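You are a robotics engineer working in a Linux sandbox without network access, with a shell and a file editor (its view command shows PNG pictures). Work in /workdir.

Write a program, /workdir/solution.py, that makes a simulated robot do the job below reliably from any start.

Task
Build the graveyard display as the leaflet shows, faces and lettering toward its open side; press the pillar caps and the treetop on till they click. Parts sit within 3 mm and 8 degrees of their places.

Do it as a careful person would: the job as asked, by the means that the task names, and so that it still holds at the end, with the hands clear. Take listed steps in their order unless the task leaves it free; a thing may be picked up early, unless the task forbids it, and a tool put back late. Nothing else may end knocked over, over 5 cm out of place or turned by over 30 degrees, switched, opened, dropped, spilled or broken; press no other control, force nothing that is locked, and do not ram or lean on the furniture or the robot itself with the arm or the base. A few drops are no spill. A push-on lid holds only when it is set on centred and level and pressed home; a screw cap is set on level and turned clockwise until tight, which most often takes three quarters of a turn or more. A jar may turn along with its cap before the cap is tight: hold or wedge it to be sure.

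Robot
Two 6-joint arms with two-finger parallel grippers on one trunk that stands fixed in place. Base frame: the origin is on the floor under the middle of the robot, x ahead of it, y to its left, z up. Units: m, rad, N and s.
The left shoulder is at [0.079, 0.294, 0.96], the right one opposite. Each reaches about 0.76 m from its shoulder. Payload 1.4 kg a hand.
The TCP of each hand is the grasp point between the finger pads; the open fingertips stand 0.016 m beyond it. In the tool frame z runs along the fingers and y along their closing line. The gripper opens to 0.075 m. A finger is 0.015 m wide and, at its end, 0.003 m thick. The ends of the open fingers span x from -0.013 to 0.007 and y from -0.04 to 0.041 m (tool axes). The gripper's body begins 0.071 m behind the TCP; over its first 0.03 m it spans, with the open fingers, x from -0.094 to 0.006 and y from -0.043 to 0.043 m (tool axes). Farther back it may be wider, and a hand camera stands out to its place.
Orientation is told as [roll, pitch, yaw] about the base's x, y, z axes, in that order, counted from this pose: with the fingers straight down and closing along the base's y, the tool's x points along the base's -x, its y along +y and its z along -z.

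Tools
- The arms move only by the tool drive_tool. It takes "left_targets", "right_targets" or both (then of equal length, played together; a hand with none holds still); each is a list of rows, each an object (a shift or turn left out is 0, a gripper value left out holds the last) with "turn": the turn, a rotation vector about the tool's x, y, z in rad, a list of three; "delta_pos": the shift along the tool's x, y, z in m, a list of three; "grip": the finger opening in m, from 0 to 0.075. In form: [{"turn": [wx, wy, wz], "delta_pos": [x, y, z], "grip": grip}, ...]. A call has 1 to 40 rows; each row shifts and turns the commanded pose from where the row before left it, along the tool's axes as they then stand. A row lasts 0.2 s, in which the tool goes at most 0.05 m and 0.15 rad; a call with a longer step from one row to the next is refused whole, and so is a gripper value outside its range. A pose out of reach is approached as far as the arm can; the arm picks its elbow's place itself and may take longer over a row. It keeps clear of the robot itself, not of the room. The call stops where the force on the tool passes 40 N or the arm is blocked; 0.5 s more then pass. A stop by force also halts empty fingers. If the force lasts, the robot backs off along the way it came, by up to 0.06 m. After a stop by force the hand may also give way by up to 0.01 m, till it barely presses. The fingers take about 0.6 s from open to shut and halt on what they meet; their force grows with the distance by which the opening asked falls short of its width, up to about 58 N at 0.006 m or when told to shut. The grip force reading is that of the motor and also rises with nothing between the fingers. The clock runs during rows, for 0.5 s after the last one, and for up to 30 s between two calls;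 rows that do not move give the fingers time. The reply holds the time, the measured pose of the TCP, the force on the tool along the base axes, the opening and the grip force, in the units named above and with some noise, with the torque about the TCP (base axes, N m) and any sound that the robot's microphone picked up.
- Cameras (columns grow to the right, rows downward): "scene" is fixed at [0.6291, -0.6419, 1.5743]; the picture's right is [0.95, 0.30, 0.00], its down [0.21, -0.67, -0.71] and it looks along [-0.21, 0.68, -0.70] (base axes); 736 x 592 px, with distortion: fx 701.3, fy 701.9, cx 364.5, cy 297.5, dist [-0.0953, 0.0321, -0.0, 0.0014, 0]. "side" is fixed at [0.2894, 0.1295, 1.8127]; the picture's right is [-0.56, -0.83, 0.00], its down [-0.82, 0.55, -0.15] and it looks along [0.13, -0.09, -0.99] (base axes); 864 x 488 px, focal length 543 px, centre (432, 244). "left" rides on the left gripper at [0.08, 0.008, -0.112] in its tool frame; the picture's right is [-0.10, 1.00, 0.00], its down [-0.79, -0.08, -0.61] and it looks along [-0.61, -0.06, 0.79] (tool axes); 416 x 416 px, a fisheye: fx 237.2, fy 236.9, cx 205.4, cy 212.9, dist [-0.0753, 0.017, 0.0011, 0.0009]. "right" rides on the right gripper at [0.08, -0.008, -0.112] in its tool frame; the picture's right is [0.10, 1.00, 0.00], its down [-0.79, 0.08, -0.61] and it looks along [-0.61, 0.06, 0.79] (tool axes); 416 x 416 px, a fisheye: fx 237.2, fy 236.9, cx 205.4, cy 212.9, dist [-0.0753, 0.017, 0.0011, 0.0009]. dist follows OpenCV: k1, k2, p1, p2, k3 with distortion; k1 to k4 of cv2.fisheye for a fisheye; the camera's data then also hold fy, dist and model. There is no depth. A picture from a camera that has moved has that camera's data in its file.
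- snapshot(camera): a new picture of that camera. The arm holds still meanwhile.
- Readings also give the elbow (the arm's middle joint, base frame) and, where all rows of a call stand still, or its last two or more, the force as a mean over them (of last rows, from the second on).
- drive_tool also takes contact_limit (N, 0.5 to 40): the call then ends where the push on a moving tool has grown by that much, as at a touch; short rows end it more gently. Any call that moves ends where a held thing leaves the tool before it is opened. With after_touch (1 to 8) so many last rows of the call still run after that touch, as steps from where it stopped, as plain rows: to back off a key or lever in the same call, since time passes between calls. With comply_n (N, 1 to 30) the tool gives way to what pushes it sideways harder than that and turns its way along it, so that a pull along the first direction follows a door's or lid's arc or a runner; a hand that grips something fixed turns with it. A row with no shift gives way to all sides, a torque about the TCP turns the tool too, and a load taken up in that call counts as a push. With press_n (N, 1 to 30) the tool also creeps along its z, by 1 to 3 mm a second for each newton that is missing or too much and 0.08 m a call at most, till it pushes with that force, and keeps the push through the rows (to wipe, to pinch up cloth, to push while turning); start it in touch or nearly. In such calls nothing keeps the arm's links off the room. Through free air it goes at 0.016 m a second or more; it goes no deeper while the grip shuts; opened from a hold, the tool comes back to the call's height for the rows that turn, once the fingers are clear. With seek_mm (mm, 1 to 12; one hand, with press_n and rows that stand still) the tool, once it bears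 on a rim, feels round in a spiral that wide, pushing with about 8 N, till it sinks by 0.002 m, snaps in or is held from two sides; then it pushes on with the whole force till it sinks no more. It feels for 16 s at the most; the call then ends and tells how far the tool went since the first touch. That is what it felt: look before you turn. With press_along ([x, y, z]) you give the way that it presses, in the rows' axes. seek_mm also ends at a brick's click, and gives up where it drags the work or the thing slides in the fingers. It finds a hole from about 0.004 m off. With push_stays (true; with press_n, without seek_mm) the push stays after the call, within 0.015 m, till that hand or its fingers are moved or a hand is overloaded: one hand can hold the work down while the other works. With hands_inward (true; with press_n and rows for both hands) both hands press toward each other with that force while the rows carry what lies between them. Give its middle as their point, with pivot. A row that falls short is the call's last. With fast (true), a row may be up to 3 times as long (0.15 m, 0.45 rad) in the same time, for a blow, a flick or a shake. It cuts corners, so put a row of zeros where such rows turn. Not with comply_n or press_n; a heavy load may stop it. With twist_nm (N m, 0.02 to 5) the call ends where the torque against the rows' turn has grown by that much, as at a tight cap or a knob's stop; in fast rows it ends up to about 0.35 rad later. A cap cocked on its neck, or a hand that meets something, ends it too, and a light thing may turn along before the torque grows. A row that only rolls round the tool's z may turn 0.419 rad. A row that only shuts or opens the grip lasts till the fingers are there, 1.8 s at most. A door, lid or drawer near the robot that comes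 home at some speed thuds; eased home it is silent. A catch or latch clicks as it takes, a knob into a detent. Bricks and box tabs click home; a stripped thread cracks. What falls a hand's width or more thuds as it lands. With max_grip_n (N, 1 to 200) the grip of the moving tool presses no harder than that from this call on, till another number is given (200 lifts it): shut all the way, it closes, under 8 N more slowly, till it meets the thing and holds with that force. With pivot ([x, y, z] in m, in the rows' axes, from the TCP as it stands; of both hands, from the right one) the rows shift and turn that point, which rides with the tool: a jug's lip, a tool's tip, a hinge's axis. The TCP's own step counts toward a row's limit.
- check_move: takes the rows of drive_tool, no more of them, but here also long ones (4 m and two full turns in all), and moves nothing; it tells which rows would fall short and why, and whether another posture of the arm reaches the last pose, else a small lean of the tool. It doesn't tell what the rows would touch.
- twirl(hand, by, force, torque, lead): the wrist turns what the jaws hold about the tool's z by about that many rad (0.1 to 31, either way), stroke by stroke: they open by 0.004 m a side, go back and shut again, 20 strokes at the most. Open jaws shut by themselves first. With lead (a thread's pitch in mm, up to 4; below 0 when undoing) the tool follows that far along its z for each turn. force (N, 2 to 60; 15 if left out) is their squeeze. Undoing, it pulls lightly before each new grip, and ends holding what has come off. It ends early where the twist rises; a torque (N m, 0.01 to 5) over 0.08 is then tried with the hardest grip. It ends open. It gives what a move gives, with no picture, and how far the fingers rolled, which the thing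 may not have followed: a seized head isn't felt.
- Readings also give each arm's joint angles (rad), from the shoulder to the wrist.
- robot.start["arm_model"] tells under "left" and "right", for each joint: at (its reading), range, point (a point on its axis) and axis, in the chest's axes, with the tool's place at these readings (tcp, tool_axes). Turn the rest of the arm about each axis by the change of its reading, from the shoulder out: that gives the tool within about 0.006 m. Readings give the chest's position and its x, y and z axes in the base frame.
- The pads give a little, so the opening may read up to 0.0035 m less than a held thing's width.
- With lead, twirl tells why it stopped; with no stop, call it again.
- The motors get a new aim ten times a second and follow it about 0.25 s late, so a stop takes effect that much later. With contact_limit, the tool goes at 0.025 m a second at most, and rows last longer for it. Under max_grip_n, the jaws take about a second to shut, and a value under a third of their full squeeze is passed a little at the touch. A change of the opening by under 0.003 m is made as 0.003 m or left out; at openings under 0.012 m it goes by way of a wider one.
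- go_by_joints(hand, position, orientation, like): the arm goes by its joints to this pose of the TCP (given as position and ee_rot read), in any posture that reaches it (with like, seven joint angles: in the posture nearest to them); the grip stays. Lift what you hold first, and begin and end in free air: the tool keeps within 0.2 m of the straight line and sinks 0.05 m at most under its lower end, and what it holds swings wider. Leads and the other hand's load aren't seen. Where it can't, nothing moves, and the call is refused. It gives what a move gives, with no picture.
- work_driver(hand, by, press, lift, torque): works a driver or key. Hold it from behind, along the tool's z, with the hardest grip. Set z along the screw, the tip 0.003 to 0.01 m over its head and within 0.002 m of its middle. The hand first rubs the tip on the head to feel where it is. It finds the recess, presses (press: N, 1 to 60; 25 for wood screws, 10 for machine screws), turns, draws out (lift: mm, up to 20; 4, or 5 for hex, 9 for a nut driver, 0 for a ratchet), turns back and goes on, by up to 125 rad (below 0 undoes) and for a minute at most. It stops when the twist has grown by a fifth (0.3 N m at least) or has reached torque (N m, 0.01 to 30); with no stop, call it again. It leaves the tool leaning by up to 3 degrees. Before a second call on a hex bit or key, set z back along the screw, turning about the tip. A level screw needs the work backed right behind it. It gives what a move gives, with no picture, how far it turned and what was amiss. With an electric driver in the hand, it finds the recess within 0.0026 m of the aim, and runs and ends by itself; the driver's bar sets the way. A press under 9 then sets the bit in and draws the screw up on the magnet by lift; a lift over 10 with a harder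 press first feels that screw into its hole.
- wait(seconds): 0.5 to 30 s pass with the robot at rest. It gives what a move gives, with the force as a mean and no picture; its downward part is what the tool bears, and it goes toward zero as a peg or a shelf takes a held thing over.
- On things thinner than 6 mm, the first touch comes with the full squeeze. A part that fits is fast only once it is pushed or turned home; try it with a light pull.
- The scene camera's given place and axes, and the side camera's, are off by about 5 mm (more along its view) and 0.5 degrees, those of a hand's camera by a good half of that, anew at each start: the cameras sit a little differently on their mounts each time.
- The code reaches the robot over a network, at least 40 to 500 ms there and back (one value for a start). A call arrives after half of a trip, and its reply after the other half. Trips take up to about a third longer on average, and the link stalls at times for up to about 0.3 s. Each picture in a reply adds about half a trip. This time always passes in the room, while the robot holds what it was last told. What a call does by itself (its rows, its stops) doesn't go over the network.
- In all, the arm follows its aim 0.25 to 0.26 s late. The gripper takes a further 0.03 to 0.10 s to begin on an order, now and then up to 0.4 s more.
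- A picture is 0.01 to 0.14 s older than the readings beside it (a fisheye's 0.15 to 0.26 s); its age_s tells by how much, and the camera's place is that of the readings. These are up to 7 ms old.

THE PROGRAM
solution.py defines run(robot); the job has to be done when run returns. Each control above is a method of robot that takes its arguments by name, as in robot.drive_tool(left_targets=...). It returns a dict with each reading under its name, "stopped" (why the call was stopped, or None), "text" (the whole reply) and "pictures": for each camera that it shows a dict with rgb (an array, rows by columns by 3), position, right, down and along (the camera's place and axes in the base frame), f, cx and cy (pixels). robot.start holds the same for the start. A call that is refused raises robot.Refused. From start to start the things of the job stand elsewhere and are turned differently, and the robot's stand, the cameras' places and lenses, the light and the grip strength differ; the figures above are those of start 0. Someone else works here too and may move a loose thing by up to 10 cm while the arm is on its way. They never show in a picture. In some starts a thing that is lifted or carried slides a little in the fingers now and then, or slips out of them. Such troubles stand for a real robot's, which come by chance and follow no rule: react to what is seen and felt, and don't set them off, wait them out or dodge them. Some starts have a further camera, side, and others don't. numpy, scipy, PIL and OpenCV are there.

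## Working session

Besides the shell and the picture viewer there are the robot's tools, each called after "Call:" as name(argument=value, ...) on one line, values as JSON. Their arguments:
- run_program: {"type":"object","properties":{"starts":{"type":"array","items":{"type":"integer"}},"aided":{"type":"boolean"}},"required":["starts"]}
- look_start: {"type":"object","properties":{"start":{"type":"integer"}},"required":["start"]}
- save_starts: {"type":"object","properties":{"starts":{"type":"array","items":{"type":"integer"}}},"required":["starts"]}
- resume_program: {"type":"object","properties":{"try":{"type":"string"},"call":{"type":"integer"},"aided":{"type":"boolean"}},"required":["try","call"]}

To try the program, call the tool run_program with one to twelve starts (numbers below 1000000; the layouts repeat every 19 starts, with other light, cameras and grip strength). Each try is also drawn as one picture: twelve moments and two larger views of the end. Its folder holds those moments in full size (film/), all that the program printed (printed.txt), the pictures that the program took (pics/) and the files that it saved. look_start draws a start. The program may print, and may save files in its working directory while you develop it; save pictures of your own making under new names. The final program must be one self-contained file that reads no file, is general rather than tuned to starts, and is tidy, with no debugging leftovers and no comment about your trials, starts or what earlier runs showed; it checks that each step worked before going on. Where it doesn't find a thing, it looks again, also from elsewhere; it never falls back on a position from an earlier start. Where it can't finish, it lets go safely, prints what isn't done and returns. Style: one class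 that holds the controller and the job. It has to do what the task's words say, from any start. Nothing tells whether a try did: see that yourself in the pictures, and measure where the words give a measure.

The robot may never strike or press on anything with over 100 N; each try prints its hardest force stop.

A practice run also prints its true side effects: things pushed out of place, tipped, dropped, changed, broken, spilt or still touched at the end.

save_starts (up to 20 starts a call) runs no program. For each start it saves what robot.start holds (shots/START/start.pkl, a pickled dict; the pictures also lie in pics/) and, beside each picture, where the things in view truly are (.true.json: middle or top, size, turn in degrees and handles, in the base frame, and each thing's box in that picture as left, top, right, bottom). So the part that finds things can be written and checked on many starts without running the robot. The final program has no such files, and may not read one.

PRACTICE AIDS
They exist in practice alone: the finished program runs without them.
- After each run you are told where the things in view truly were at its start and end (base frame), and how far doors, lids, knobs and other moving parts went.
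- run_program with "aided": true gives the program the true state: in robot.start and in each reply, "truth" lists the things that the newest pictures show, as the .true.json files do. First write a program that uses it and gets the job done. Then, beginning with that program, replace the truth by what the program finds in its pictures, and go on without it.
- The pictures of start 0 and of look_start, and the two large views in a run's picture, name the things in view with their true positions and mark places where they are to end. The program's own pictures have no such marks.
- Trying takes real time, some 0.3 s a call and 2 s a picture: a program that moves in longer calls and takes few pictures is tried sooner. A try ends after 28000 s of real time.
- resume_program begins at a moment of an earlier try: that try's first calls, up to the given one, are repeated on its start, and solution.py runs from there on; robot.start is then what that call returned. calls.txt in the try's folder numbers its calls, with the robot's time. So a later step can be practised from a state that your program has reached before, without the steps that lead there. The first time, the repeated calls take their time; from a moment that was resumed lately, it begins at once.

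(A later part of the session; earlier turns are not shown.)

```bash
cd /workdir && cat src/a_geometry.py src/b_things.py src/d_arms.py src/d_grasps.py
```

```text
from collections import Counter
from itertools import islice, product
from types import SimpleNamespace as Record

import cv2
import numpy as np
from scipy.linalg import block_diag
from scipy.ndimage import maximum_filter
from scipy.sparse.csgraph import shortest_path
from scipy.spatial import ConvexHull
from scipy.spatial.transform import Rotation

cv2.setNumThreads(1)
MM = 0.001
DEG = np.pi / 180
UNITS = np.array([MM, MM, MM, DEG, DEG, DEG])
UP = np.array([0.0, 0.0, 1.0])


# ---------------------------------------------------------------- rigid motions

def turn(vector):
    return cv2.Rodrigues(np.asarray(vector, float))[0]


def turn_vector(matrix):
    return Rotation.from_matrix(matrix).as_rotvec()


def rot_x(a):
    c, s = np.cos(a), np.sin(a)
    return np.array([[1, 0, 0], [0, c, -s], [0, s, c]])


def rot_y(a):
    c, s = np.cos(a), np.sin(a)
    return np.array([[c, 0, s], [0, 1, 0], [-s, 0, c]])


def rot_z(a):
    c, s = np.cos(a), np.sin(a)
    return np.array([[c, -s, 0], [s, c, 0], [0, 0, 1]])


def pose(position=(0, 0, 0), rotation=None):
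    out = np.eye(4)
    out[:3, 3] = position
    if rotation is not None:
        out[:3, :3] = rotation
    return out


def inverse(a):
    return pose(-a[:3, :3].T @ a[:3, 3], a[:3, :3].T)


def apply(a, points):
    return np.asarray(points) @ a[:3, :3].T + a[:3, 3]


def nudged(a, step):
    """The pose shifted by step[:3] and turned about its own origin by step[3:], in outer axes."""
    return pose(a[:3, 3] + step[:3], turn(step[3:]) @ a[:3, :3])


def difference(a, b):
    """The step that nudges b into a."""
    return np.r_[a[:3, 3] - b[:3, 3], turn_vector(a[:3, :3] @ b[:3, :3].T)]


def shifted(a, shift):
    return pose(a[:3, 3] + shift, a[:3, :3])


def turned_about(a, point, vector):
    rotation = turn(vector)
    return pose(point + rotation @ (a[:3, 3] - point), rotation @ a[:3, :3])


def least_turn(start, end):
    """The rotation vector that takes one direction to another."""
    axis = np.cross(start, end)
    return np.arctan2(norm(axis), np.dot(start, end)) * (axis / norm(axis) if norm(axis) > 1e-9 else np.array([1.0, 0, 0]))


def skew(v):
    return np.array([[0, -v[2], v[1]], [v[2], 0, -v[0]], [-v[1], v[0], 0]])


def norm(v):
    return float(np.linalg.norm(v))


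def wrap(angle, period=2 * np.pi):
    return (angle + period / 2) % period - period / 2


def yaw_of(a):
    return np.arctan2(a[1, 0] - a[0, 1], a[0, 0] + a[1, 1])


def lean_of(a):
    return np.arccos(np.clip(a[2, 2], -1, 1))


PEGS = np.array([(-38, -2), (-36, -42), (6, -46), (42, -6)])


def plinth_shape():
    pockets = [block(i * 68, j * 68, 18.8, 18.8, 4, 18) for i in (-1, 1) for j in (-1, 1)]
    pockets += [block(4, 38, 31, 10.8, 4, 18), block(42, 38, 13, 8.8, 4, 18), block(4, 4, 25.2, 33.2, 4, 18),
                lathe([(8.5, 4), (8.5, 18)], -36, 36)]
    return model([solid(block(0, 0, 168, 168, 0, 16), "grass", [solid(pocket, "bare") for pocket in pockets]),
                  solid(block(0, -74, 84.3, 13.3, 15, 16.3), "label"), solid(block(0, -74, 77, 5.5, 15, 16.35), "text")]
                 + [solid(lathe([(2.7, 15), (2.7, 25.2), (2, 27)], x, y, 12), "peg") for x, y in PEGS])


def pillar_shape():
    grooves = [solid(block(s * 10.1, 0, 10, 5.2, 11.8, 70), "groove") for s in (-1, 1)]
    grooves += [solid(block(0, s * 10.1, 5.2, 10, 11.8, 70), "groove") for s in (-1, 1)]
    return model([solid(block(0, 0, 18, 18, 0, 10.6), "stone"),
                  solid(block(0, 0, 17.7, 17.7, 9.6, 57.2), "stone", grooves),
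                  solid(lathe([(4.3, 56), (4.3, 61.3), (1.9, 64.3)], sides=10), "stone")])


def cap_shape():
    return model([solid(lathe([(11.5, 0), (11.7, 5), (11.3, 7.4), (3, 8.8)], sides=16), "stone",
                        [solid(lathe([(4.2, -3), (4.2, 7)], sides=10), "groove")]),
                  solid(egg((0, 0, 16), (6.65, 6.65, 6.5)), "stone")])


def headstone_shape():
    outline = [(15 * np.cos(a), 39.7 + 14.9 * np.sin(a)) for a in np.linspace(0, np.pi, 9)] + [(15, 0), (-15, 0)]
    return model([solid([(x, y, z) for x, z in outline for y in (-5, 5)], "stone"),
                  solid(block(0, -5, 21, 0.2, 37.3, 44.4), "writing")])


def cross_shape():
    return model([solid(block(0, 0, 12, 8, 0, 57.5), "stone"), solid(block(0, 0, 28, 8, 37, 46), "stone")])


def trunk_shape():
    return model([solid(lathe([(7.6, 0), (7.6, 13.6), (6, 61.4)], sides=14), "bark"),
                  solid(lathe([(2.8, 60), (2.8, 68.3), (0.8, 71)], sides=10), "bark")])


def treetop_shape():
    boughs = [[(-3.7, 1.2, 13.5), (-9.6, 7.8, 28.4), (-9.8, 10.3, 33.9), (-16.3, 12, 47.2)],
              [(5.9, 4.1, 16.9), (11.4, 6.1, 26.4), (15.5, 6.4, 35.1), (20.3, 10.3, 42.7)],
              [(0.6, -3.9, 15.7), (1.4, -9.7, 23.1), (-1.4, -12.9, 33.5), (0.5, -19.4, 41.5)]]
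    twigs = [[(-10.5, 5.4, 25.8), (-17.3, 2.4, 28.9), (-21.9, 1, 35.7)], [(-10, 9, 32.6), (-4.8, 10.2, 38.4), (0.7, 12, 47.8)],
             [(14.8, 5, 31.9), (11.5, 0, 39.9), (11.4, -3.3, 47.8)], [(-1.5, -11.9, 35), (-3.7, -8.6, 39), (-7.1, -5, 48.4)],
             [(0.1, -9.5, 24.7), (8.7, -15.7, 28.7), (12.5, -19, 35.3)]]
    solids = [solid(lathe([(8.2, 0), (8.5, 3.5), (8.4, 12.3), (3.6, 20.6)], sides=14), "bark",
                    [solid(lathe([(3.8, -3), (3.8, 10)], sides=10), "soil")])]
    for lines, radii in ((boughs, (3.2, 2.7, 1.95, 0.95)), (twigs, (1.6, 1.2, 0.55))):
        solids += [solid(limb(line[i], line[i + 1], radii[i], radii[i + 1], 6), "bark")
                   for line in lines for i in range(len(line) - 1)]
    return model(solids)


def mound_shape():
    moss = np.array(lathe([(1, 20.5), (1, 24), (0.71, 26.5)], sides=12)) * (12, 16.1, 1)
    return model([solid(block(0, 0, 23.8, 32, 0, 21.5), "soil"), solid(moss, "moss")])


def pumpkin_shape(paint, radii, height, top):
    profile = zip(radii, np.array([0, 0.13, 0.36, 0.6, 0.85, 1]) * height)
    return model([solid(lathe(profile, sides=14), paint),
                  solid(lathe([(2.6, height - 2), (1.6, top)], sides=6), "stalk")])


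def ghost_shape():
    sheet = solid(lathe([(11.8, 0), (9.7, 27), (8.8, 33), (6.5, 37), (3.5, 39)], sides=16), "white")
    eyes = [solid(egg((s * 3.85, -8.3, 28.9), (1.7, 1.2, 2.2), 6), "ink") for s in (-1, 1)]
    return model([sheet, solid(egg((0, -9.5, 21.9), (1.8, 1.2, 2.5), 6), "ink")] + eyes)


def doll_shape():
    solids = [solid(lathe([(11, 0), (11.5, 3), (10.4, 11), (7.3, 20.5)], sides=14), "dress"),
              solid(egg((0, -0.2, 32.1), (10.5, 10.5, 10.5)), "white"),
              solid(egg((0, 0, 0), (13.3, 12.8, 9.1)) @ rot_x(-0.75).T + (0, 4.5, 35.9), "hair"),
              solid(lathe([(10.5, 21), (9.5, 24)], sides=10), "white"),
              solid(egg((0, -10.6, 32.9), (1.5, 1, 1.3), 6), "hair")]
    for s in (-1, 1):
        solids += [solid(limb((s * 9.6, -1.4, 17.7), (s * 10.5, -7.4, 9.4), 2.3, 2.3, 6), "white"),
                   solid(limb((s * 5.8, -6, 4.2), (s * 7.9, -16, 3.9), 3.1, 3.1, 6), "white"),
                   solid(egg((s * 8, -17, 4.6), (3.1, 2.6, 4.6), 6), "ink"),
                   solid(egg((s * 3.9, -9, 35.3), (1.3, 1, 1.3), 6), "ink")]
    return model(solids)


def fence_shape():
    solids = [solid(block(s * 59.7, 0, 5.6, 3.6, 0, 44), "iron") for s in (-1, 1)]
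    solids += [solid(block(0, 0, 123, 4, low, high), "iron") for low, high in ((4, 8), (30, 33.3))]
    for x in np.arange(-5, 6) * 9.83:
        solids += [solid(block(x, 0, 1.9, 1.9, 4, 39.2), "iron"),
                   solid(block(x, 0, 3.9, 1.9, 39, 39.2) + [(x, 0, 44)], "iron")]
    return model(solids)


def rack_shape():
    slots = [solid(block(0, k * 38.2, 128, 5.6, 4, 30), "bare") for k in (-1, 0, 1)]
    return model([solid(block(0, 0, 142.6, 107.4, 0, 14.6), "wood", slots)])


def stand_shape():
    slots = [block(-51.9, 0, 31.4, 11, 4, 30), block(7.5, 0, 14, 9, 4, 30), lathe([(8.7, 4), (8.7, 30)], 61.8, 0, 14)]
    return model([solid(block(0, 0, 156, 40, 0, 13), "wood", [solid(slot, "bare") for slot in slots])])


def leaflet_shape(x=0.0, y=0.0):
    """A leaning card on its easel, from the middle of its foot."""
    card = [(x + i * 210, y + j + 99 * k, 280 * k) for i in (-1, 1) for j in (0, 3) for k in (0, 1)]
    return model([solid(card, "paper"), solid(block(x, y + 68, 420, 130, 0, 3) + card[1::2], "other")])


def bench_shape():
    """The table, the wall and the other kit, from the middle of the fence rack."""
    return model([solid(block(500, -2, 1250, 500, -30, 0), "table"), solid(block(500, 455, 2400, 400, -100, 900), "other"),
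                  solid(block(533.5, -102.5, 47, 195, 0, 14), "wood"), solid(block(533, -125, 22, 130, 14, 32), "other"),
                  solid(lathe([(4, 14), (4, 95)], 533, -18, 6), "wood"), solid(egg((533, -18, 106), (19, 19, 23), 8), "other"),
                  solid(block(840, -95, 520, 270, 0, 35), "other"), solid(block(840, -40, 400, 110, 0, 90), "other")]
                 + leaflet_shape(740, 110).solids)


def hand_shape(side, gap):
    """The two fingers and their slides, in the tool's frame."""
    def section(z, outer, far, inner):
        return [(x, y, z) for x in (6.3, far) for y in (inner, outer)]

    def slab(x0, x1, y0, y1, z0, z1):
        return [(x, y, z) for x in (x0, x1) for y in (y0, y1) for z in (z0, z1)]

    def finger(points, s):
        return solid([(x, side * s * (gap / MM / 2 + y), z) for x, y, z in points], "hand")

    solids = []
    knuckle = section(-4.3, 5.3, -20.9, 0.6)
    for s, upper in ((1, section(-51.3, 24, -59.5, 3.2) + section(-70.7, 24.5, -75.5, 4.2)),
                     (-1, section(-55.1, 25.8, -62.6, 3.4) + section(-62.7, 25.3, -68.9, 3.8))):
        solids += [finger(section(15.5, 2.75, -4.8, 0.4) + section(9.3, 4.5, -10.9, 0.5) + knuckle, s),
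                   finger(knuckle + upper, s)]
    return model(solids + [finger(slab(7, -12, -34.6, 5, -64.5, -70.7), 1), finger(slab(7, -12, -34.6, -6, -70.7, -78), 1),
                           finger(slab(-80, 0, 4, 24.5, -70.7, -66.7), 1)])


PALM = model([solid(block(-40, 0, 96, 92, -99, -73), "hand"), solid(lathe([(33, -95), (33, -170)], -44, 0, 12), "hand")])


BEAM = model([solid(block(60, 0, 270, 900, 815, 900), "hand"), solid(lathe([(45, 900), (45, 1900)], 10, 0, 8), "hand")])
BENCH = bench_shape()
FURNITURE = model(bench_shape().solids[1:])
OPEN_TABLE = model([solid(block(700, 0, 1000, 2000, 710, 740), "table")])
TABLE = 0.74
ROUND = 24
X, Y, Z = np.eye(3)


def make_kind(name, shape, turns, pinches=(), rests=(), rights=0, bulk=None, rough=0.2, vivid=1.0, face=()):
    """turns: in how many yaws it looks the same. pinches: middle, yaw of the closing line (None for any) and width.

    rests: what points up when it lies on the table. rights: from what lean, in degrees, it falls upright.
    rough: by how many mm the model is off. vivid: how well its paints stand out from the table.
    face: marks that tell its front, as dark spots, plain spots beside them, their normal and their contrast."""
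    rests = [np.array(up) / norm(up) for up in (Z, *rests)]
    return Record(name=name, shape=shape, turns=turns, pinches=pinches, rights=rights, bulk=bulk or shape, grasps=None,
                  rough=rough * MM, vivid=vivid, face=face, rests=rests, usual=rests[name == "treetop"],
                  points=skin(bulk or shape, 0.006),
                  dots=dotted(shape, 240 if shape.radius < 0.06 else 900))


def upright_pinches(heights, yaw, width):
    return [((0, 0, z), yaw, width) for z in heights]


KINDS = {kind.name: kind for kind in [
    make_kind("plinth", plinth_shape(), 1, [((*(a + b) / 2, 24), np.arctan2(*(b - a)[::-1]) / DEG, norm(b - a) + 5.4)
                                            for a, b in zip(PEGS, PEGS[1:])], rough=0.08),
    make_kind("rack", rack_shape(), 2), make_kind("stand", stand_shape(), 1), make_kind("leaflet", leaflet_shape(), 1),
    make_kind("yellow pumpkin", pumpkin_shape("yellow", (7.5, 9.8, 11.3, 11.2, 9.2, 5), 18.3, 23.6), ROUND,
              upright_pinches([8], None, 23), [X, (1, 0, -1)], 20, rough=0.4),
    make_kind("orange pumpkin", pumpkin_shape("orange", (8, 12.3, 14.7, 14.6, 12, 5), 23.5, 28.8), ROUND,
              upright_pinches([11], None, 30), [X, (1, 0, -1)], 20, rough=0.4),
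    make_kind("mound", mound_shape(), 2, upright_pinches([10, 19.5], 0, 24) + upright_pinches([10, 19.5], 90, 32),
              [X, Y, -Z], 20, rough=0.3),
    make_kind("cross", cross_shape(), 2, upright_pinches([26, 41, 51], 90, 8) + upright_pinches([26, 53], 0, 12)
              + [((0, y, 41.5), 0, 28) for y in (0, -3, 3)], [Y]),
    make_kind("headstone", headstone_shape(), 1, upright_pinches([28, 42], 90, 10) + upright_pinches([22], 0, 30)
              + [((0, y, 34), 0, 30) for y in (0, -3, 3)],
              [X, -X, Y, -Y], face=[([(x, -5, z) for x in np.arange(-9, 10, 1.5) for z in (38.5, 41, 43.5)],
                                     [(x, -5, z) for x in np.arange(-8, 9, 2) for z in (21, 24, 47.5)], -Y, 0.16)]),
    make_kind("doll", doll_shape(), 1, upright_pinches([15.5], None, 22), [X, -X, -Y, (0, 1, 0.2)],
              bulk=model([solid(lathe([(11.5, 0), (11.5, 20), (10, 38), (5, 45)], sides=16), "dress"),
                          solid(block(0, -10, 21, 16, 0, 7), "white")]), rough=0.5, vivid=0.5),
    make_kind("ghost", ghost_shape(), 1, upright_pinches([12, 20], None, 22), [X, -X, Y, -Y], rough=0.4,
              face=[([(x, y, z)], [(0.9 * x, 0.9 * y, z + 4.5), (x, y, z - 4.5), (x - 3.8, y + 1, z), (x + 3.8, y + 1, z)],
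                     np.array([x, y, 2]) / norm([x, y, 2]), 0.6)
                    for x, y, z in ((-3.85, -8.9, 28.9), (3.85, -8.9, 28.9), (0, -10.3, 21.9))]),
    make_kind("trunk", trunk_shape(), ROUND, upright_pinches([26, 40, 54], None, 14), [X]),
    make_kind("pillar", pillar_shape(), 4, upright_pinches([24, 37, 49], 0, 18), [X]),
    make_kind("fence", fence_shape(), 2, [((x, 0, z), 90, 4) for x in (0, -30, 30) for z in (32, 38)], [Y],
              bulk=model([solid(block(0, 0, 125, 4, 0, 44), "iron")]), rough=0.12),
    make_kind("cap", cap_shape(), ROUND, upright_pinches([7], None, 23.4), [X, (0.9, 0, -0.42)], 30),
    make_kind("treetop", treetop_shape(), 1, upright_pinches([6], None, 17),
              [(-0.06, -0.99, 0.1), (0.89, 0.44, 0.1), (-0.8, 0.6, 0.1)], rough=0.4)]}


def make_seat(name, kind, x, y, z, depth, yaw=0, on=(), base="plinth"):
    """A place for a part on a base: how deep the part goes in, and the seats whose parts carry it."""
    return Record(name=name, kind=KINDS[kind], place=pose(np.array([x, y, z]) * MM, rot_z(yaw * DEG)),
                  depth=depth * MM, on=on, base=base, clicks=kind in ("cap", "treetop"))


CORNERS = {"back left": (-68, 68), "back right": (68, 68), "front left": (-68, -68), "front right": (68, -68)}
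SEATS = [make_seat(kind, kind, x, y, z, 12 if z == 4 else 11) for kind, x, y, z in (
    ("yellow pumpkin", -36, -42, 16), ("orange pumpkin", 42, -6, 16), ("mound", 4, 4, 4), ("cross", 42, 38, 4),
    ("headstone", 4, 38, 4), ("doll", 6, -46, 16), ("ghost", -38, -2, 16), ("trunk", -36, 36, 4))]
< truncated lines 319-329 >
..., 4])
RACK_PLAY = np.array([1.5, 0.5, 0, 2, 0, 0.2])
STAND_ON_BENCH = pose((0.3885, 0.003, 0))
LANDMARKS = dotted(model([solid(block(215, -85, 680, 330, -1, 0), "table"), BENCH.solids[2]] + KINDS["rack"].shape.solids
                         + moved(KINDS["stand"].shape.solids, STAND_ON_BENCH)), 2400)
LEAFLET_FOOT = dotted(model([solid([(i * 210, j + 35 * k, 99 * k) for i in (-1, 1) for j in (0, 1) for k in (0, 1)], "paper")]), 1500)
# ---------------------------------------------------------------- the arms

JOINT_LOW = np.array([-2.583, -1.536, 0.035, -1.536, 0.035, -2.059])
JOINT_HIGH = np.array([3.019, 2.059, 3.054, 1.536, 3.107, 2.059])
JOINT_READINGS = [0, 1, 3, 4, 5, 6]
JOINT_LAG = np.array([4.0, 16.0, 10.0, 9.5, 9.5, 7.3]) * 1e-3
JOINT_PLAY = np.array([2.7, 1.5, 1.5, 1.5, 1.5, 1.5]) * 1e-3
DRIFT = np.diag(np.repeat([0.3 * MM, 0.001], 3) ** 2)
UPPER_ARM, FOREARM, ELBOW_BEND = 0.264, np.hypot(0.245, 0.06), np.arctan2(0.06, 0.245)
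WRIST_TO_TOOL = np.array([0.044, 0, 0.1664])
LINKS = np.array([pose(offset) for offset in ((0, 0, 0), (0.02, 0, 0), (0, 0, UPPER_ARM), (-0.06, 0, 0.245),
                                              (0, 0, 0.074), (0, 0, 0), WRIST_TO_TOOL)])
JOINT_AXES = np.array([2, 1, 1, 1, 0, 2])
JOINT_STIFFNESS = np.array([80.0, 80.0, 75.0, 10.0, 10.0, 10.0])
LINK_MASSES = [(1, (0, 0, 0.13), 1.2), (2, (-0.05, 0, 0.12), 0.9), (3, (0, 0, 0.06), 0.4), (4, (0, 0, 0.03), 0.35),
               (5, (0.005, 0, 0.07), 0.7)]
CAMERA_MOUNTS = {1: pose((0.08, 0.008, -0.1116), turn((-0.4950, -0.5468, 1.6012))),
                 -1: pose((0.08, -0.008, -0.1116), turn((-0.5330, -0.4824, 1.4158)))}
DOWNWARD = np.diag([-1.0, 1.0, -1.0])

# What lies between a joint's reading and its true angle, in mrad, as mean and spread: wander with the
# posture, offset, sag per N m, play against the last motion, and play taken up by the wrist's weight.
FLAW_MEANS = np.r_[np.zeros(12), 0.74, 0, 5, 6, -2.7, -0.8, -0.1, -0.4, -1.2, -0.8, 2.2, 0.9, 0.7] * 1e-3
FLAW_SPREADS = np.r_[0.6, 0.6, 0.7, 1.5, 1.5, 1.5, 7, 9, 9, 40, 25, 40, 0.3, 0.7, 1.4, 6, 0.9, 0.5, 0.4, 0.6, 0.8, 0.8,
                     1, 0.7, 0.7] * 1e-3


def arm_root(side):
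    return pose((0.06, 0.3 * side, 0.96))


def arm_frames(side, q):
    """The frames of the six joints and of the tool, from the arm's root, for one or many sets of angles."""
    angles = (np.asarray(q) - [0, 0, 0, 0, np.pi / 2, 0]) * [-side, 1, 1, 1, -side, -side]
    frames = np.broadcast_to(LINKS, angles.shape[:-1] + LINKS.shape).copy()
    joints, i, j = np.arange(6), (JOINT_AXES + 1) % 3, (JOINT_AXES + 2) % 3
    frames[..., joints, i, i] = frames[..., joints, j, j] = np.cos(angles)
    frames[..., joints, j, i], frames[..., joints, i, j] = np.sin(angles), -np.sin(angles)
    for k in range(1, 7):
        frames[..., k, :, :] = frames[..., k - 1, :, :] @ frames[..., k, :, :]
    return frames


def joint_axes(side, frames):
    return np.array([-side * UP, frames[1, :3, 1], frames[2, :3, 1], frames[3, :3, 1], -side * frames[4, :3, 0],
                     -side * frames[5, :3, 2]])


def arm_jacobian(side, frames):
    axes = joint_axes(side, frames)
    return np.vstack([np.cross(axes, frames[6, :3, 3] - frames[:6, :3, 3]).T, axes.T])


def solve_arm(side, tools):
    """Joint angles for tool poses given from the arm's root, and how much the stretched arm has to spare."""
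    turns = tools[..., :3, :3]
    wrist = tools[..., :3, 3] - turns @ WRIST_TO_TOOL
    bearing = np.arctan2(wrist[..., 1], wrist[..., 0])
    c, s = np.cos(bearing)[..., None], np.sin(bearing)[..., None]
    ahead, across = c * turns[..., 0, :] + s * turns[..., 1, :], c * turns[..., 1, :] - s * turns[..., 0, :]
    swing = np.arcsin(np.clip(-across[..., 2], -1, 1))
    pitch = np.arctan2(ahead[..., 2], turns[..., 2, 2]) % (2 * np.pi)
    roll = np.arctan2(across[..., 0], across[..., 1])
    x = np.hypot(wrist[..., 0], wrist[..., 1]) - 0.02 - 0.074 * np.sin(pitch)
    y = wrist[..., 2] - 0.074 * np.cos(pitch)
    span = np.hypot(x, y)
    bend = np.arccos(np.clip((span ** 2 - UPPER_ARM ** 2 - FOREARM ** 2) / (2 * UPPER_ARM * FOREARM), -1, 1))
    shoulder = np.arctan2(x, y) - np.arctan2(FOREARM * np.sin(bend), UPPER_ARM + FOREARM * np.cos(bend))
    q = np.stack([-side * bearing, shoulder, bend + ELBOW_BEND, pitch - shoulder - bend - ELBOW_BEND,
                  np.pi / 2 - side * swing, -side * roll], -1)
    return q, UPPER_ARM + FOREARM - span


def flaw_table(side, q, way):
    """The matrix that turns an arm's flaws into errors of its joint angles."""
    frames = arm_frames(side, q)
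    moments = np.zeros((6, 3))
    for link, centre, mass in LINK_MASSES:
        moments[:link + 1] += 9.81 * mass * (apply(frames[link], centre) - frames[:link + 1, :3, 3])
    axes = joint_axes(side, frames)
    load = moments[:, 0] * axes[:, 1] - moments[:, 1] * axes[:, 0]
    return np.hstack([np.eye(6), np.eye(6), np.diag(load)[:, 1:5], np.diag(way), np.diag(np.tanh(load / 0.03))[:, 3:]])


def hand_turn(bearing, tilt):
    """A hand that points down, then is tilted so that its fingers reach out toward the bearing."""
    return rot_z(bearing) @ rot_y(-tilt) @ DOWNWARD


def lever(offset):
    """The matrix that carries a nudge about one point over to a point this far from it."""
    out = np.eye(6)
    out[:3, 3:] = -skew(offset)
    return out


def both(rotation):
    return np.kron(np.eye(2), rotation)


# ---------------------------------------------------------------- room for the arm

def row_of_balls(start, end, radius, count):
    return np.c_[np.linspace(start, end, count), np.full(count, radius)] * MM


def finger_balls(fine):
    """Balls (x, y, z, radius) that cover the finger on the tool's +y side when the hand is shut."""
    tip, stem = hand_shape(1, 0).solids[:2]
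    groups = [(skin(model([tip]), 0.0035 if fine else 0.01), 0), (skin(model([stem]), 0.009 if fine else 0.02), 1.5 * MM)]
    return np.vstack([np.c_[points, np.full(len(points), radius)] for points, radius in groups]
                     + [row_of_balls((-70, y, -67), (-96, y, -67), 6, 4) for y in (8, 20)])


FINGER_BALLS = {fine: finger_balls(fine) for fine in (False, True)}
PALM_BALLS = np.vstack([row_of_balls((-2, y, -81), (-88, y, -81), 12, 6) for y in (-34, -12, 12, 34)]
                       + [row_of_balls((-44, 0, -100), (-44, 0, -175), 32, 4), row_of_balls((-82, 0, -98), (0, 0, 0), 18, 1)])
LINK_BALLS = [(1, row_of_balls((0, 0, 130), (0, 0, 264), 42, 4)), (2, row_of_balls((-55, 0, 30), (-60, 0, 245), 38, 7)),
              (3, row_of_balls((0, 0, 40), (-62, 0, 68), 43, 2))]


def hand_balls(sides, gap, fine):
    """Balls that cover the hand, with the camera as it sits on the given sides, in the tool's frame."""
    finger = FINGER_BALLS[fine] + [0, gap / 2, 0, 0]
    cameras = [row_of_balls((-10, 0, -112), (75, 8 * side, -121), 8, 9) for side in sides]
    cameras += [row_of_balls((88.5, 9 * side, -123), (0, 0, 0), 17, 1) for side in sides]
    return np.vstack([finger, finger * [1, -1, 1, 1], PALM_BALLS] + cameras)


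def lowest_of_hand(tools, gaps):
    """Roughly, the height of the hand's lowest point in each of many poses."""
    ups, fingers = tools[:, 2], np.array([(6.3, 2.7, 15.5), (-4.8, 2.7, 15.5), (-20.9, 5.3, -4.3), (-100, 22, -63)]) * MM
    heights = ups[:, ::2] @ fingers[:, ::2].T - np.abs(ups[:, 1:2]) * (fingers[:, 1] + gaps[:, None] / 2)
    return ups[:, 3] + np.minimum(heights.min(1), ups[:, :3] @ (0.0885, 0, -0.123) - 0.02)


def carried(places, balls):
    """The middles of the balls for each of many poses, as x, y and z tables."""
    rows = np.moveaxis(places[:, :3], 1, 0).astype(np.float32)
    return rows @ np.c_[balls[:, :3], np.ones(len(balls))].T.astype(np.float32)


def make_obstacle(shape, place, margin=0.0):
    solids = moved(shape.solids, place)
    lows, highs = (np.array([pick(part.corners, 0) for part in solids]) for pick in (np.min, np.max))
    return Record(solids=solids, lows=lows, highs=highs, margin=margin)


def clearance(middles, radii, obstacles, horizon=0.02):
    """For each row of balls, the least room between them and the obstacles, up to a horizon."""
    room = np.full(middles.shape[1], horizon)
    low, high = (middles - radii).min(2), (middles + radii).max(2)
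    for obstacle in obstacles:
        reach = horizon + obstacle.margin
        start, end = obstacle.lows.min(0)[:, None] - reach, obstacle.highs.max(0)[:, None] + reach
        rows = np.flatnonzero(np.all((high > start) & (low < end), 0))
        if not len(rows):
            continue
        near = middles[:, rows]
        row, ball = np.nonzero(np.all((near + radii > start[..., None]) & (near - radii < end[..., None]), 0))
        points = near[:, row, ball]
        gaps = np.full(len(row), reach)
        for part, start, end in zip(obstacle.solids, obstacle.lows, obstacle.highs):
            boxed = np.maximum(start[:, None] - points, points - end[:, None]).max(0) - radii[ball]
            close = np.flatnonzero(boxed < gaps)
            outside = (part.normals @ points[:, close] - part.offsets[:, None]).max(0) - radii[ball[close]]
            gaps[close] = np.minimum(gaps[close], np.maximum(outside, boxed[close]))
        np.minimum.at(room, rows[row], gaps - obstacle.margin)
    return room


# ---------------------------------------------------------------- grasps

PAD_SPOTS = np.array([(-0.5, 0, 10.5), (-2, 0, 4), (0.3, 0, 13.5)]) * MM
OPENING = 9 * MM
WIDE = 75 * MM
STAND_OFF = 45 * MM
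HOVER = 26 * MM
FINGERTIPS = np.array([0.75, 0, 15.5]) * MM
FORK = np.array([0, -1.5, 20.5]) * MM
FORK_PRESSES = np.array([pose(FORK, hand_turn(yaw * DEG, 15 * DEG)) @ pose(-FINGERTIPS) for yaw in (0, 180, 50, 230, 117, 297)])
FENCE_HOLDS = np.array([pose((x, 0, 0.035), hand_turn(yaw * DEG, tilt * DEG)) @ pose(-PAD_SPOTS[0])
                        for x, yaw, tilt in product((-0.03, 0, 0.03), (0, 180), (0, 20, 40))])
PAST_TWIGS = [((0, 0, z), closing + 180 * (tilt > 0), tilt, 17)
              for z, closing, tilt in product((4, 6), range(-6, 10, 3), (-57, -54, -51, -48, -34, -31, 70, 73, 76, 79))]
FENCE_LEANS = (0, -8, 8, -14, 14, -20, 20, -26, 26, -32, 32)


def room_round(kind, tools, gaps, back):
    """The room that the fingers, opened so wide and drawn back so far, have beside the thing that they pinch."""
    room, own = np.zeros(len(tools)), [make_obstacle(kind.bulk, np.eye(4))]
    for gap in np.unique(gaps):
        balls, alike = hand_balls((-1, 1), gap, True), np.flatnonzero(gaps == gap)
        for rows in np.array_split(alike, 1 + len(alike) // 300):
            room[rows] = clearance(carried(tools[rows] @ pose(-Z * back), balls), balls[:, 3], own, 0.002)
    return room


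def make_grasps(kind, families):
    """A table of pinches by family and variant. Any variant of a family leaves the thing held alike.

    A family gives the hold and poses askew to it from which the thing settles into it, the width, and the spot on the pads."""
    tools, widths, spots = (np.array(column) for column in zip(*families))
    kept = room_round(kind, tools[:, 0], widths, 0) > -1.6 * MM
    tools, widths, spots = tools[kept], widths[kept], spots[kept]
    skews = np.linalg.norm(np.cross(tools[:, :, :3, 1], tools[:, :1, :3, 1]), axis=-1)
    openings = widths[:, None] + OPENING + np.round(12 * skews) * 2 * MM
    middles = tools[:, 0, :3, 3] + (tools[:, 0, :3, :3] @ spots[..., None])[..., 0]
    costs = (spots[:, 2:] > 12 * MM) + skews / (8 * DEG) + 8 * np.abs(middles[:, :1])
    costs += 250 * np.abs(middles[:, 1:2]) * (kind.name != "plinth")
    for column, back in product(range(tools.shape[1]), (0, 0.012, 0.026)):
        rows = np.flatnonzero(np.isfinite(costs[:, 0] + costs[:, column]))
        room = room_round(kind, tools[rows, column], openings[rows, column], back)
        costs[rows, column] += np.where(room > 0.3 * MM, 2 - room / MM, np.inf)
    kept = np.isfinite(costs[:, 0])
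    columns = np.tile(np.arange(tools.shape[1]), kind.turns)
    spins = np.repeat([pose(rotation=rot_z(2 * np.pi * k / kind.turns)) for k in range(kind.turns)], tools.shape[1], 0)
    return Record(tools=spins @ tools[kept][:, columns], held=spins @ tools[kept, :1], openings=openings[kept][:, columns],
                  costs=costs[kept][:, columns], widths=widths[kept], spots=spots[kept], leaning=columns > 0, spins=spins)


def grasp_table(kind):
    """The usual ways to pinch a kind."""
    if not kind.grasps:
        leans, pinches, families = FENCE_LEANS if kind.name == "fence" else (0,), PAST_TWIGS * (kind.name == "treetop"), []
        for middle, yaw, width in kind.pinches:
            yaws = np.arange(12, 372, 15) if yaw is None else np.arange(yaw, yaw + 360, 90 if kind.turns == 4 else 180)
            pinches += product([middle], yaws[yaws - yaws[0] < 360 / kind.turns], range(-180, 180, 10), [width])
        for (middle, closing, tilt, width), spot in product(pinches, PAD_SPOTS[:2 if kind.name == "fence" else 3]):
            attitude = hand_turn((closing - 90) * DEG, tilt * DEG)
            tools = [pose(np.multiply(middle, MM), rot_x(lean * DEG) @ attitude) @ pose(-spot) for lean in leans]
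            families.append((tools, width * MM, spot))
        kind.grasps = make_grasps(kind, families)
    return kind.grasps


def settled_lines(kind, yaw, lines):
    """For fingers that close askew along these lines of a thing's frame: the lines along which they end up holding it."""
    bearings = np.arctan2(lines[:, 1], lines[:, 0])
    if yaw is not None:
        bearings -= wrap(bearings - yaw * DEG, np.pi / 2 if kind.turns == 4 else np.pi)
    return np.c_[np.cos(bearings), np.sin(bearings), np.zeros(len(lines))]


def with_hold(grasps, hold, width, spot):
    """The table with a hand's present hold as its first family."""
    tools, row = grasps.spins @ hold, np.zeros(len(grasps.spins))
    first = dict(tools=tools, held=tools, openings=row + width + OPENING, costs=row, widths=width, spots=spot)
    return Record(leaning=grasps.leaning, **{name: np.concatenate([[value], getattr(grasps, name)]) for name, value in first.items()})


def make_move(arm, grasps, family, variant):
    return Record(arm=arm, width=grasps.widths[family], spot=grasps.spots[family],
                  grasp=grasps.tools[family, variant], held=grasps.held[family, variant],
                  opening=grasps.openings[family, variant], leaning=grasps.leaning[variant])


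def approaches(tools, rise):
    """The tool poses, and poses on the ways to them along the fingers and from above."""
    return np.array([tools] + [way for k in (0.4, 1) for way in (tools @ pose(-Z * k * STAND_OFF), pose(Z * k * rise) @ tools)])


def resting(shape, rotation, x, y, floor=TABLE):
    """The pose of a shape that is turned so and lies on a floor with its middle over x, y."""
    middle = rotation @ shape.middle
    return pose((x - middle[0], y - middle[1], floor - (shape.corners @ rotation[2]).min()), rotation)
```

```bash
cd /workdir && cat src/e_core.py
```

```text
# ---------------------------------------------------------------- the controller and the job

class Builder:
    """Builds the graveyard display. One filter estimates the arms' flaws and the places of all things."""

    def __init__(self, robot):
        self.robot = robot
        self.covariance = np.zeros((0, 0))
        self.frames = []
        self.seated = {}
        self.reserved = []
        self.mirages = []
        self.clicks = self.drags = 0
        self.busy = None
        self.surveyed = self.doubtful = False
        self.audited = set()
        self.chance = np.random.default_rng(0)
        self.arms = [self.add_arm("left", 1), self.add_arm("right", -1)]
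        self.things = [self.add_thing(KINDS[name]) for name in ("rack", "stand", "leaflet", "plinth")]
        self.rack, self.stand, self.leaflet, self.plinth = self.things
        self.parts = [self.add_thing(seat.kind) for seat in SEATS]
        self.things += self.parts
        self.read(robot.start)

    # ------------------------------------------------------------ estimation

    def add_state(self, covariance):
        first = len(self.covariance)
        self.covariance = block_diag(self.covariance, covariance)
        return slice(first, len(self.covariance))

    def add_frame(self, parent, place, spreads):
        frame = Record(slot=self.add_state(np.diag(np.square(spreads))), parent=parent, place=place)
        self.frames.append(frame)
        return frame

    def add_arm(self, name, side):
        start = self.robot.start
        angles = np.array(start[name + "_joint angles"])[JOINT_READINGS]
        arm = Record(slot=self.add_state(np.diag(FLAW_SPREADS ** 2)), name=name, side=side, flaws=FLAW_MEANS.copy(),
                     angles=angles, command=angles, doubt=DRIFT * 30, way=np.zeros(6), bias=np.zeros(3), held=None,
                     lens=make_lens(start["pictures"][name]), table=None, parked=False, pinch=None)
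        arm.root = self.add_frame(None, nudged(arm_root(side), np.array([0, 0, 0, 0, -0.011, 0])),
                                  [1 * MM, 1 * MM, 3 * MM, 0.007, 0.007, 0.001])
        arm.camera = self.add_frame(arm, CAMERA_MOUNTS[side], [3.5 * MM, 3.5 * MM, 4.5 * MM, 0.005, 0.005, 0.005])
        return arm

    def add_thing(self, kind):
        thing = self.add_frame(None, np.eye(4), np.zeros(6))
        thing.kind, thing.shape, thing.lost, thing.faced, thing.fast = kind, kind.shape, True, False, False
        thing.failures, thing.setbacks, thing.searches, thing.signs = 0, 0, 0, np.zeros(len(FACE_SPINS))
        return thing

    def locate(self, frame):
        """The pose of a frame (of an arm: its tool) in the room, and how it depends on the filter's state."""
        if frame is None:
            return np.eye(4), np.zeros((6, len(self.covariance)))
        if hasattr(frame, "angles"):
            table = flaw_table(frame.side, frame.angles, frame.way)
            joints = arm_frames(frame.side, frame.angles + table @ frame.flaws)
            parent, local, own = frame.root, joints[6], arm_jacobian(frame.side, joints) @ table
        else:
            parent, local, own = frame.parent, frame.place, np.eye(6)
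        base, jacobian = self.locate(parent)
        place = base @ local
        jacobian = lever(place[:3, 3] - base[:3, 3]) @ jacobian
        jacobian[:, frame.slot] = both(base[:3, :3]) @ own
        return place, jacobian

    def where(self, frame):
        return self.locate(frame)[0]

    def relate(self, origin, frame):
        """Like locate, but as seen from another frame."""
        base, base_jacobian = self.locate(origin)
        place, jacobian = self.locate(frame)
        return (inverse(base) @ place,
                both(base[:3, :3].T) @ (jacobian - lever(place[:3, 3] - base[:3, 3]) @ base_jacobian))

    def attach(self, thing, parent):
        thing.place, jacobian = self.relate(parent, thing)
        thing.parent = parent
        self.covariance[thing.slot] = jacobian @ self.covariance
        self.covariance[:, thing.slot] = self.covariance @ jacobian.T

    def loosen(self, thing, spreads, about=None):
        """Allow that a thing has moved by so much (mm and degrees), turning about a point in its parent's frame."""
        back = lever(np.zeros(3) if about is None else thing.place[:3, 3] - about)
        spreads = np.multiply(spreads, UNITS) * (RACK_PLAY if thing.parent is self.rack else 1)
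        self.covariance[thing.slot, thing.slot] += back @ np.diag(spreads ** 2) @ back.T

    def reset(self, thing, parent, place, spreads, about=None):
        thing.parent, thing.place, thing.lost = parent, place, False
        self.covariance[thing.slot] = self.covariance[:, thing.slot] = 0
        self.loosen(thing, spreads, about)

    def fuse(self, sightings):
        """Take in sightings: each gives evidence on the pose of a frame as seen from its origin."""
        information = block_diag(*[s.information for s in sightings])
        total = np.zeros(len(self.covariance))
        for _ in range(3):
            relations = [self.relate(s.origin, s.frame) for s in sightings]
            jacobian = np.vstack([r[1] for r in relations])
            pull = np.concatenate([s.pull + s.information @ difference(s.place, r[0])
                                   for s, r in zip(sightings, relations)])
            shared = self.covariance @ jacobian.T
            gain = shared @ np.linalg.inv(np.eye(len(pull)) + information @ jacobian @ shared)
            step = gain @ (pull + information @ jacobian @ total) - total
            total += step
            for arm in self.arms:
                arm.flaws += step[arm.slot]
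            for frame in self.frames:
                frame.place = nudged(frame.place, step[frame.slot])
            if np.abs(step).max() < 0.003:
                break
        self.covariance -= gain @ information @ shared.T
        self.covariance = (self.covariance + self.covariance.T) / 2

    # ------------------------------------------------------------ readings and motion

    def read(self, reply):
        self.clicks += "snap" in reply.get("text", "")
        for arm in self.arms:
            name = arm.name + "_"
            angles = np.array(reply[name + "joint angles"])[JOINT_READINGS]
            arm.position = np.array(reply[name + "position"]) - arm_root(arm.side)[:3, 3]
            frames = arm_frames(arm.side, angles)
            slope = arm_jacobian(arm.side, frames)[:3]
            angles = angles + slope.T @ np.linalg.solve(slope @ slope.T + 0.01 * np.eye(3),
                                                        arm.position - arm.bias - frames[6, :3, 3])
            change = angles - arm.angles
            if np.abs(change).max() > 0.003 or norm(slope @ change) > 0.4 * MM:
                arm.way = np.clip(arm.way + change / JOINT_PLAY * (np.abs(change) > 0.001), -1, 1)
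                arm.angles = angles
                self.wander(arm, np.exp(-norm(change) / 0.6))
            arm.gap = reply[name + "finger_gap"]
            arm.squeeze = reply[name + "grip_force"]
            arm.force = np.array(reply.get(name + "mean force") or reply[name + "ft_force"])

    def wander(self, arm, kept):
        own = slice(arm.slot.start, arm.slot.start + 6)
        arm.flaws[:6] *= kept
        self.covariance[own] *= kept
        self.covariance[:, own] *= kept
        self.covariance[own, own] += np.diag((1 - kept * kept) * FLAW_SPREADS[:6] ** 2)

    def readings_for(self, arm, tool):
        """The joint readings at which the tool truly has this pose, coming from where it is."""
        q = solve_arm(arm.side, inverse(arm.root.place) @ tool)[0]
        way = np.clip(arm.way + (q - self.posture(arm)) / 0.002, -1, 1)
        return q - flaw_table(arm.side, q - arm.flaws[6:12], way) @ arm.flaws

    def send(self, arm, commands, grip=None, **options):
        """Drive through commanded joint angles, one row each."""
        poses = [arm_frames(arm.side, q)[6] for q in [arm.command] + list(commands)]
        steps = [inverse(a) @ b for a, b in zip(poses, poses[1:])]
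        rows = [{"delta_pos": step[:3, 3].round(7).tolist(), "turn": turn_vector(step[:3, :3]).round(7).tolist()}
                for step in steps]
        if grip is not None:
            rows[0]["grip"] = float(grip)
        reply = self.robot.drive_tool(**{arm.name + "_targets": rows}, **options)
        arm.command = commands[-1]
        self.read(reply)
        return reply

    def follow(self, arm, path, rest=0, free=True, **options):
        """Move along joint readings, one row each, leading each joint by its friction."""
        way = np.sign(arm.command - arm.angles)
        commands, before, run = [], arm.angles, np.zeros(6)
        for i, q in enumerate(path):
            ahead = path[min(i + 2, len(path) - 1)] - before
            way = np.where(np.abs(ahead) > 0.002, np.sign(ahead), way)
            run = np.where(way * (q - before) >= 0, run, 0) + q - before
            commands.append(q + way * JOINT_LAG)
            before = q
        arm.doubt = arm.doubt + DRIFT * (1 + 8 * norm(path[-1] - arm.angles))
        commands = self.paced(arm, commands) + commands[-1:] * rest
        for first in range(0, len(commands), 40):
            reply = self.send(arm, commands[first:first + 40], **options)
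            self.note("reply", reply)
            if reply["stopped"] or "out of reach" in reply["text"]:
                arm.command, arm.doubt = arm.angles + arm.way * JOINT_LAG * (not reply["stopped"]), 400 * DRIFT
                if arm.held and "left the tool" in reply["text"]:
                    self.attach(arm.held, None)
                    self.lose(arm.held)
                    arm.held = None
                    raise RuntimeError("a part slipped out of the fingers")
                return reply
        if free and len(path) + rest > 3:
            self.learn_drift(arm, arm.angles - path[-1], (np.where(np.abs(run) > 0.015, 0.3, 1.0) * JOINT_LAG + 0.001) ** 2)
        return reply

    @staticmethod
    def learn_drift(arm, error, noise):
        """From the joints' error after a free move, correct what the robot is taken to hold as its command."""
        slope = arm_jacobian(arm.side, arm_frames(arm.side, arm.angles))
        spread = arm.doubt + slope @ np.diag(noise) @ slope.T
        surprise = slope @ error @ np.linalg.solve(spread, slope @ error)
        gain = arm.doubt @ np.linalg.inv(spread) * min(1.0, 25 / (surprise + 1e-9))
        arm.command = arm.command + np.linalg.solve(slope.T @ slope + 1e-5 * np.eye(6), slope.T @ gain @ slope @ error)
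        arm.doubt = arm.doubt - gain @ arm.doubt

    @staticmethod
    def paced(arm, commands):
        """The commands, with others put in where a step is too long for a row."""
        out = [arm.command]
        for q in commands:
            start = out[-1]
            for count in range(1, 99):
                between = np.linspace(start, q, count + 1)
                poses = [arm_frames(arm.side, b)[6] for b in between]
                steps = np.array([difference(a, b) for a, b in zip(poses, poses[1:])])
                if np.linalg.norm(steps[:, :3], axis=1).max() < 0.045 and np.linalg.norm(steps[:, 3:], axis=1).max() < 0.14:
                    break
            out += list(between[1:])
        return out[1:]

    def glide(self, arm, tool, rows=4, rest=0, **options):
        """Move the tool to a pose in a straight line, easing in."""
        start = self.where(arm)
        step = difference(tool, start)
        shares = np.sin(np.linspace(0, np.pi / 2, rows + 1)[1:])
        return self.follow(arm, [self.readings_for(arm, nudged(start, k * step)) for k in shares], rest, **options)

    def land(self, arm, tool, point, lift, rest=1):
        """Come down on a pose from a little off it, turning about a point on the way.

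        Every joint then moves enough for its friction to act alike each time."""
        goal = solve_arm(arm.side, inverse(arm.root.place) @ tool)[0]
        axes = joint_axes(arm.side, arm.root.place @ arm_frames(arm.side, goal))[3:]
        starts = np.array([shifted(turned_about(tool, point, 1.8 * DEG * np.dot(signs, axes)), lift)
                           for signs in product((-1, 1), repeat=3)])
        postures, strain = self.strain(arm, starts)
        moving = np.minimum(np.abs(postures - goal) / JOINT_LAG, 3).min(1)
        if self.where(arm)[2, 3] < tool[2, 3]:
            self.glide(arm, shifted(self.where(arm), 0.7 * lift), 2, free=False)
        self.glide(arm, starts[np.argmax(moving - 0.2 * np.minimum(strain, 50))], 3, free=False)
        self.glide(arm, tool, 8, rest, free=False)

    def press(self, arm, angles, force, point):
        """Command what makes the joints' springs push with this force at a point of the tool."""
        frames = arm.root.place @ arm_frames(arm.side, self.posture(arm))
        torques = (lever(point - frames[6, :3, 3]) @ arm_jacobian(arm.side, frames))[:3].T @ force
        goal = angles + torques / JOINT_STIFFNESS
        reply = self.send(arm, self.paced(arm, np.linspace(arm.command, goal, 4)[1:]) + [goal] * 2)
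        if reply["stopped"]:
            arm.command, arm.doubt = arm.angles, 400 * DRIFT
        return reply

    def set_grip(self, arm, gap, **options):
        return self.send(arm, [arm.command], grip=gap, **options)

    # ------------------------------------------------------------ seeing

    def snapshot(self, arm):
        picture = self.robot.snapshot(camera=arm.name)["pictures"][arm.name]
        tool = inverse(arm_root(arm.side)) @ given_pose(picture) @ inverse(CAMERA_MOUNTS[arm.side])
        arm.angles, arm.bias = solve_arm(arm.side, tool)[0], arm.position - tool[:3, 3]
        view = self.blank_view(arm, self.where(arm.camera), arm.gap + 1.2 * MM * bool(arm.held))
        view.image = picture["rgb"].astype(np.float32)
        if arm.table is None:
            arm.table = table_tone(view.image, view.usable)
        view.table, view.traits = arm.table, traits_of(view.image, arm.table)
        view.bare = likeness(view.traits, 0).astype(np.float32)
        return view

    @staticmethod
    def blank_view(arm, camera, gap):
        lens, tool = arm.lens, inverse(arm.camera.place)
        palm = draw(lens, [Record(shape=PALM, place=tool)], (0, 0, lens.width, lens.height), False)[1][0]
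        return Record(arm=arm, lens=lens, pose=camera, hand=Record(shape=hand_shape(arm.side, gap), place=tool, prior=None),
                      usable=lens.usable & (cv2.dilate((palm > 0).astype(np.uint8), np.ones((15, 15))) == 0))

    def scene(self, view, without=()):
        """The hand and all known bodies, in the camera's frame."""
        bodies = [(thing.shape, self.where(thing)) for thing in self.things if not thing.lost and thing not in without]
        bodies += [(BEAM, np.eye(4))] + ([(OPEN_TABLE, np.eye(4))] if self.rack.lost else [(BENCH, self.where(self.rack))])
        return [view.hand] + [Record(shape=shape, place=inverse(view.pose) @ place) for shape, place in bodies]

    def study_hand(self, view):
        """Find how the camera sits on the hand from the fingers in its picture."""
        arm, place = view.arm, view.hand.place
        hand = Record(shape=view.hand.shape, place=place, prior=(place, np.diag(np.array([0.004] * 3 + [0.005] * 3) ** -2)),
                      roughness=lambda _: np.diag(np.array([0.5 * MM] * 3 + [0.003] * 3) ** 2))
        match(view, [hand], (40, 150, 390, 370), [5, 5, 4, 3, 2, 2, 1, 1, 0, 0, 0])
        self.fuse([sighting(arm.camera, arm, **vars(hand.evidence))])
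        view.hand.place = inverse(arm.camera.place)

    def fit(self, view, thing):
        """Fit one thing's model to a view, starting from what the filter expects."""
        arm, lens = view.arm, view.lens
        expected, jacobian = self.relate(arm.camera, thing)
        spread = jacobian @ self.covariance @ jacobian.T + np.diag(np.array([0.3 * MM] * 3 + [0.003] * 3) ** 2)
        values, vectors = np.linalg.eigh(spread)
        steps, place = (vectors * np.sqrt(values)).T, expected
        doubt = max(np.abs(to_pixels(lens, apply(nudged(place, step), thing.shape.frame))
                           - to_pixels(lens, apply(place, thing.shape.frame))).mean() for step in steps)
        if doubt > 3.5:
            steps = steps @ (both(view.pose[:3, :3]) @ lever(place[:3, :3] @ thing.shape.middle)).T
            place = inverse(view.pose) @ climb([view], thing.kind.dots, (view.pose @ place)[None], steps, self.chance, 90)[0]
            doubt = 2 + 0.05 * doubt
        box = pixel_box(lens, apply(place, thing.shape.frame), 8 + 4 * doubt)
        if box is None:
            return None
        own, scenery = list(thing.shape.solids), []
        for other in self.things:
            if other.parent is thing and not other.lost:
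                own += moved(other.shape.solids, other.place)
            elif other is not thing and not other.lost:
                seen = inverse(view.pose) @ self.where(other)
                if pixel_box(lens, apply(seen, other.shape.frame), 0, box):
                    scenery += moved(other.shape.solids, seen)
        body = Record(shape=model(own), place=place, prior=(expected, np.linalg.inv(2 * spread)),
                      roughness=lambda place: model_spread(thing, place))
        bodies = [body, view.hand] + ([Record(shape=model(scenery), place=np.eye(4), prior=None)] if scenery else [])
        copy = match(view, bodies, box, [level for level in (6, 4, 4, 3, 2, 2, 1.5) if level < 2.5 * doubt] + [1, 0.5, 0, 0])
        mine = (copy.spread.get(1, 0) > 0.3) & view.usable[box[1]:box[3], box[0]:box[2]]
        if mine.sum() < 30:
            return None
        found = sighting(arm.camera, thing, **vars(body.evidence))
        gain, covered, _ = support([view], thing.kind.dots, (view.pose @ body.place)[None])[:, 0]
        step = difference(body.place, expected)
        found.copy, found.backing = copy, 1.0 if thing is arm.held else gain / (covered + 1)
        found.misfit = float(np.mean(np.log1p(copy.misfit[mine] / 6)))
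        found.surprise = float(np.sqrt(step @ np.linalg.solve(spread, step)))
        return found

    def track(self, view, thing, slack, about=None):
        """Update a thing's pose from a view, allowing for a move by the slack if need be. Tells whether it is there."""
        view.pose = self.where(view.arm.camera)
        expect(view, self.scene(view, self.parts + [thing]))
        found = self.fit(view, thing)
        if found and (found.misfit > 0.8 or found.surprise > 4.5 or found.backing < -0.1):
            self.loosen(thing, slack, about)
            found = self.fit(view, thing)
        self.note("track", view, thing, found)
        if found and found.misfit < 0.9 and found.backing > -0.1:
            self.fuse([found])
            view.pose = self.where(view.arm.camera)
            return True
        return False

    def in_sight(self, view, thing):
        """How many pixels of a thing the view should show, as last expected."""
        return 0 if thing.lost else support([view], thing.kind.dots, self.where(thing)[None])[1, 0]

    def in_plain_sight(self, view, thing):
        """Whether the view should show a fair part of a thing, not hidden by other parts."""
        expect(view, self.scene(view, [thing]))
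        shown = self.in_sight(view, thing)
        expect(view, self.scene(view, self.parts))
        return shown > max(150, 0.6 * self.in_sight(view, thing))

    def notice_gaps(self, view):
        """Count loose parts as lost, and the display as in doubt, if the view shows the bare ground in their places."""
        expect(view, self.scene(view, self.parts))
        for thing in self.parts:
            if not thing.lost and not thing.fast and thing.parent not in self.arms:
                gain, covered, _ = support([view], thing.kind.dots, self.where(thing)[None])[:, 0]
                if gain < -0.62 * covered - 15 and self.in_plain_sight(view, thing):
                    self.note("gap", thing, gain, covered)
                    if thing in self.seated.values():
                        self.doubtful = True
                    else:
                        self.lose(thing)

    def lose(self, thing):
        thing.lost, thing.faced, thing.fast, thing.searches, thing.signs = True, False, False, 0, np.zeros(len(FACE_SPINS))
        self.unseat(thing)

    def unseat(self, thing):
        self.seated = {name: other for name, other in self.seated.items() if other is not thing}

    def note(self, *what):
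        pass
```

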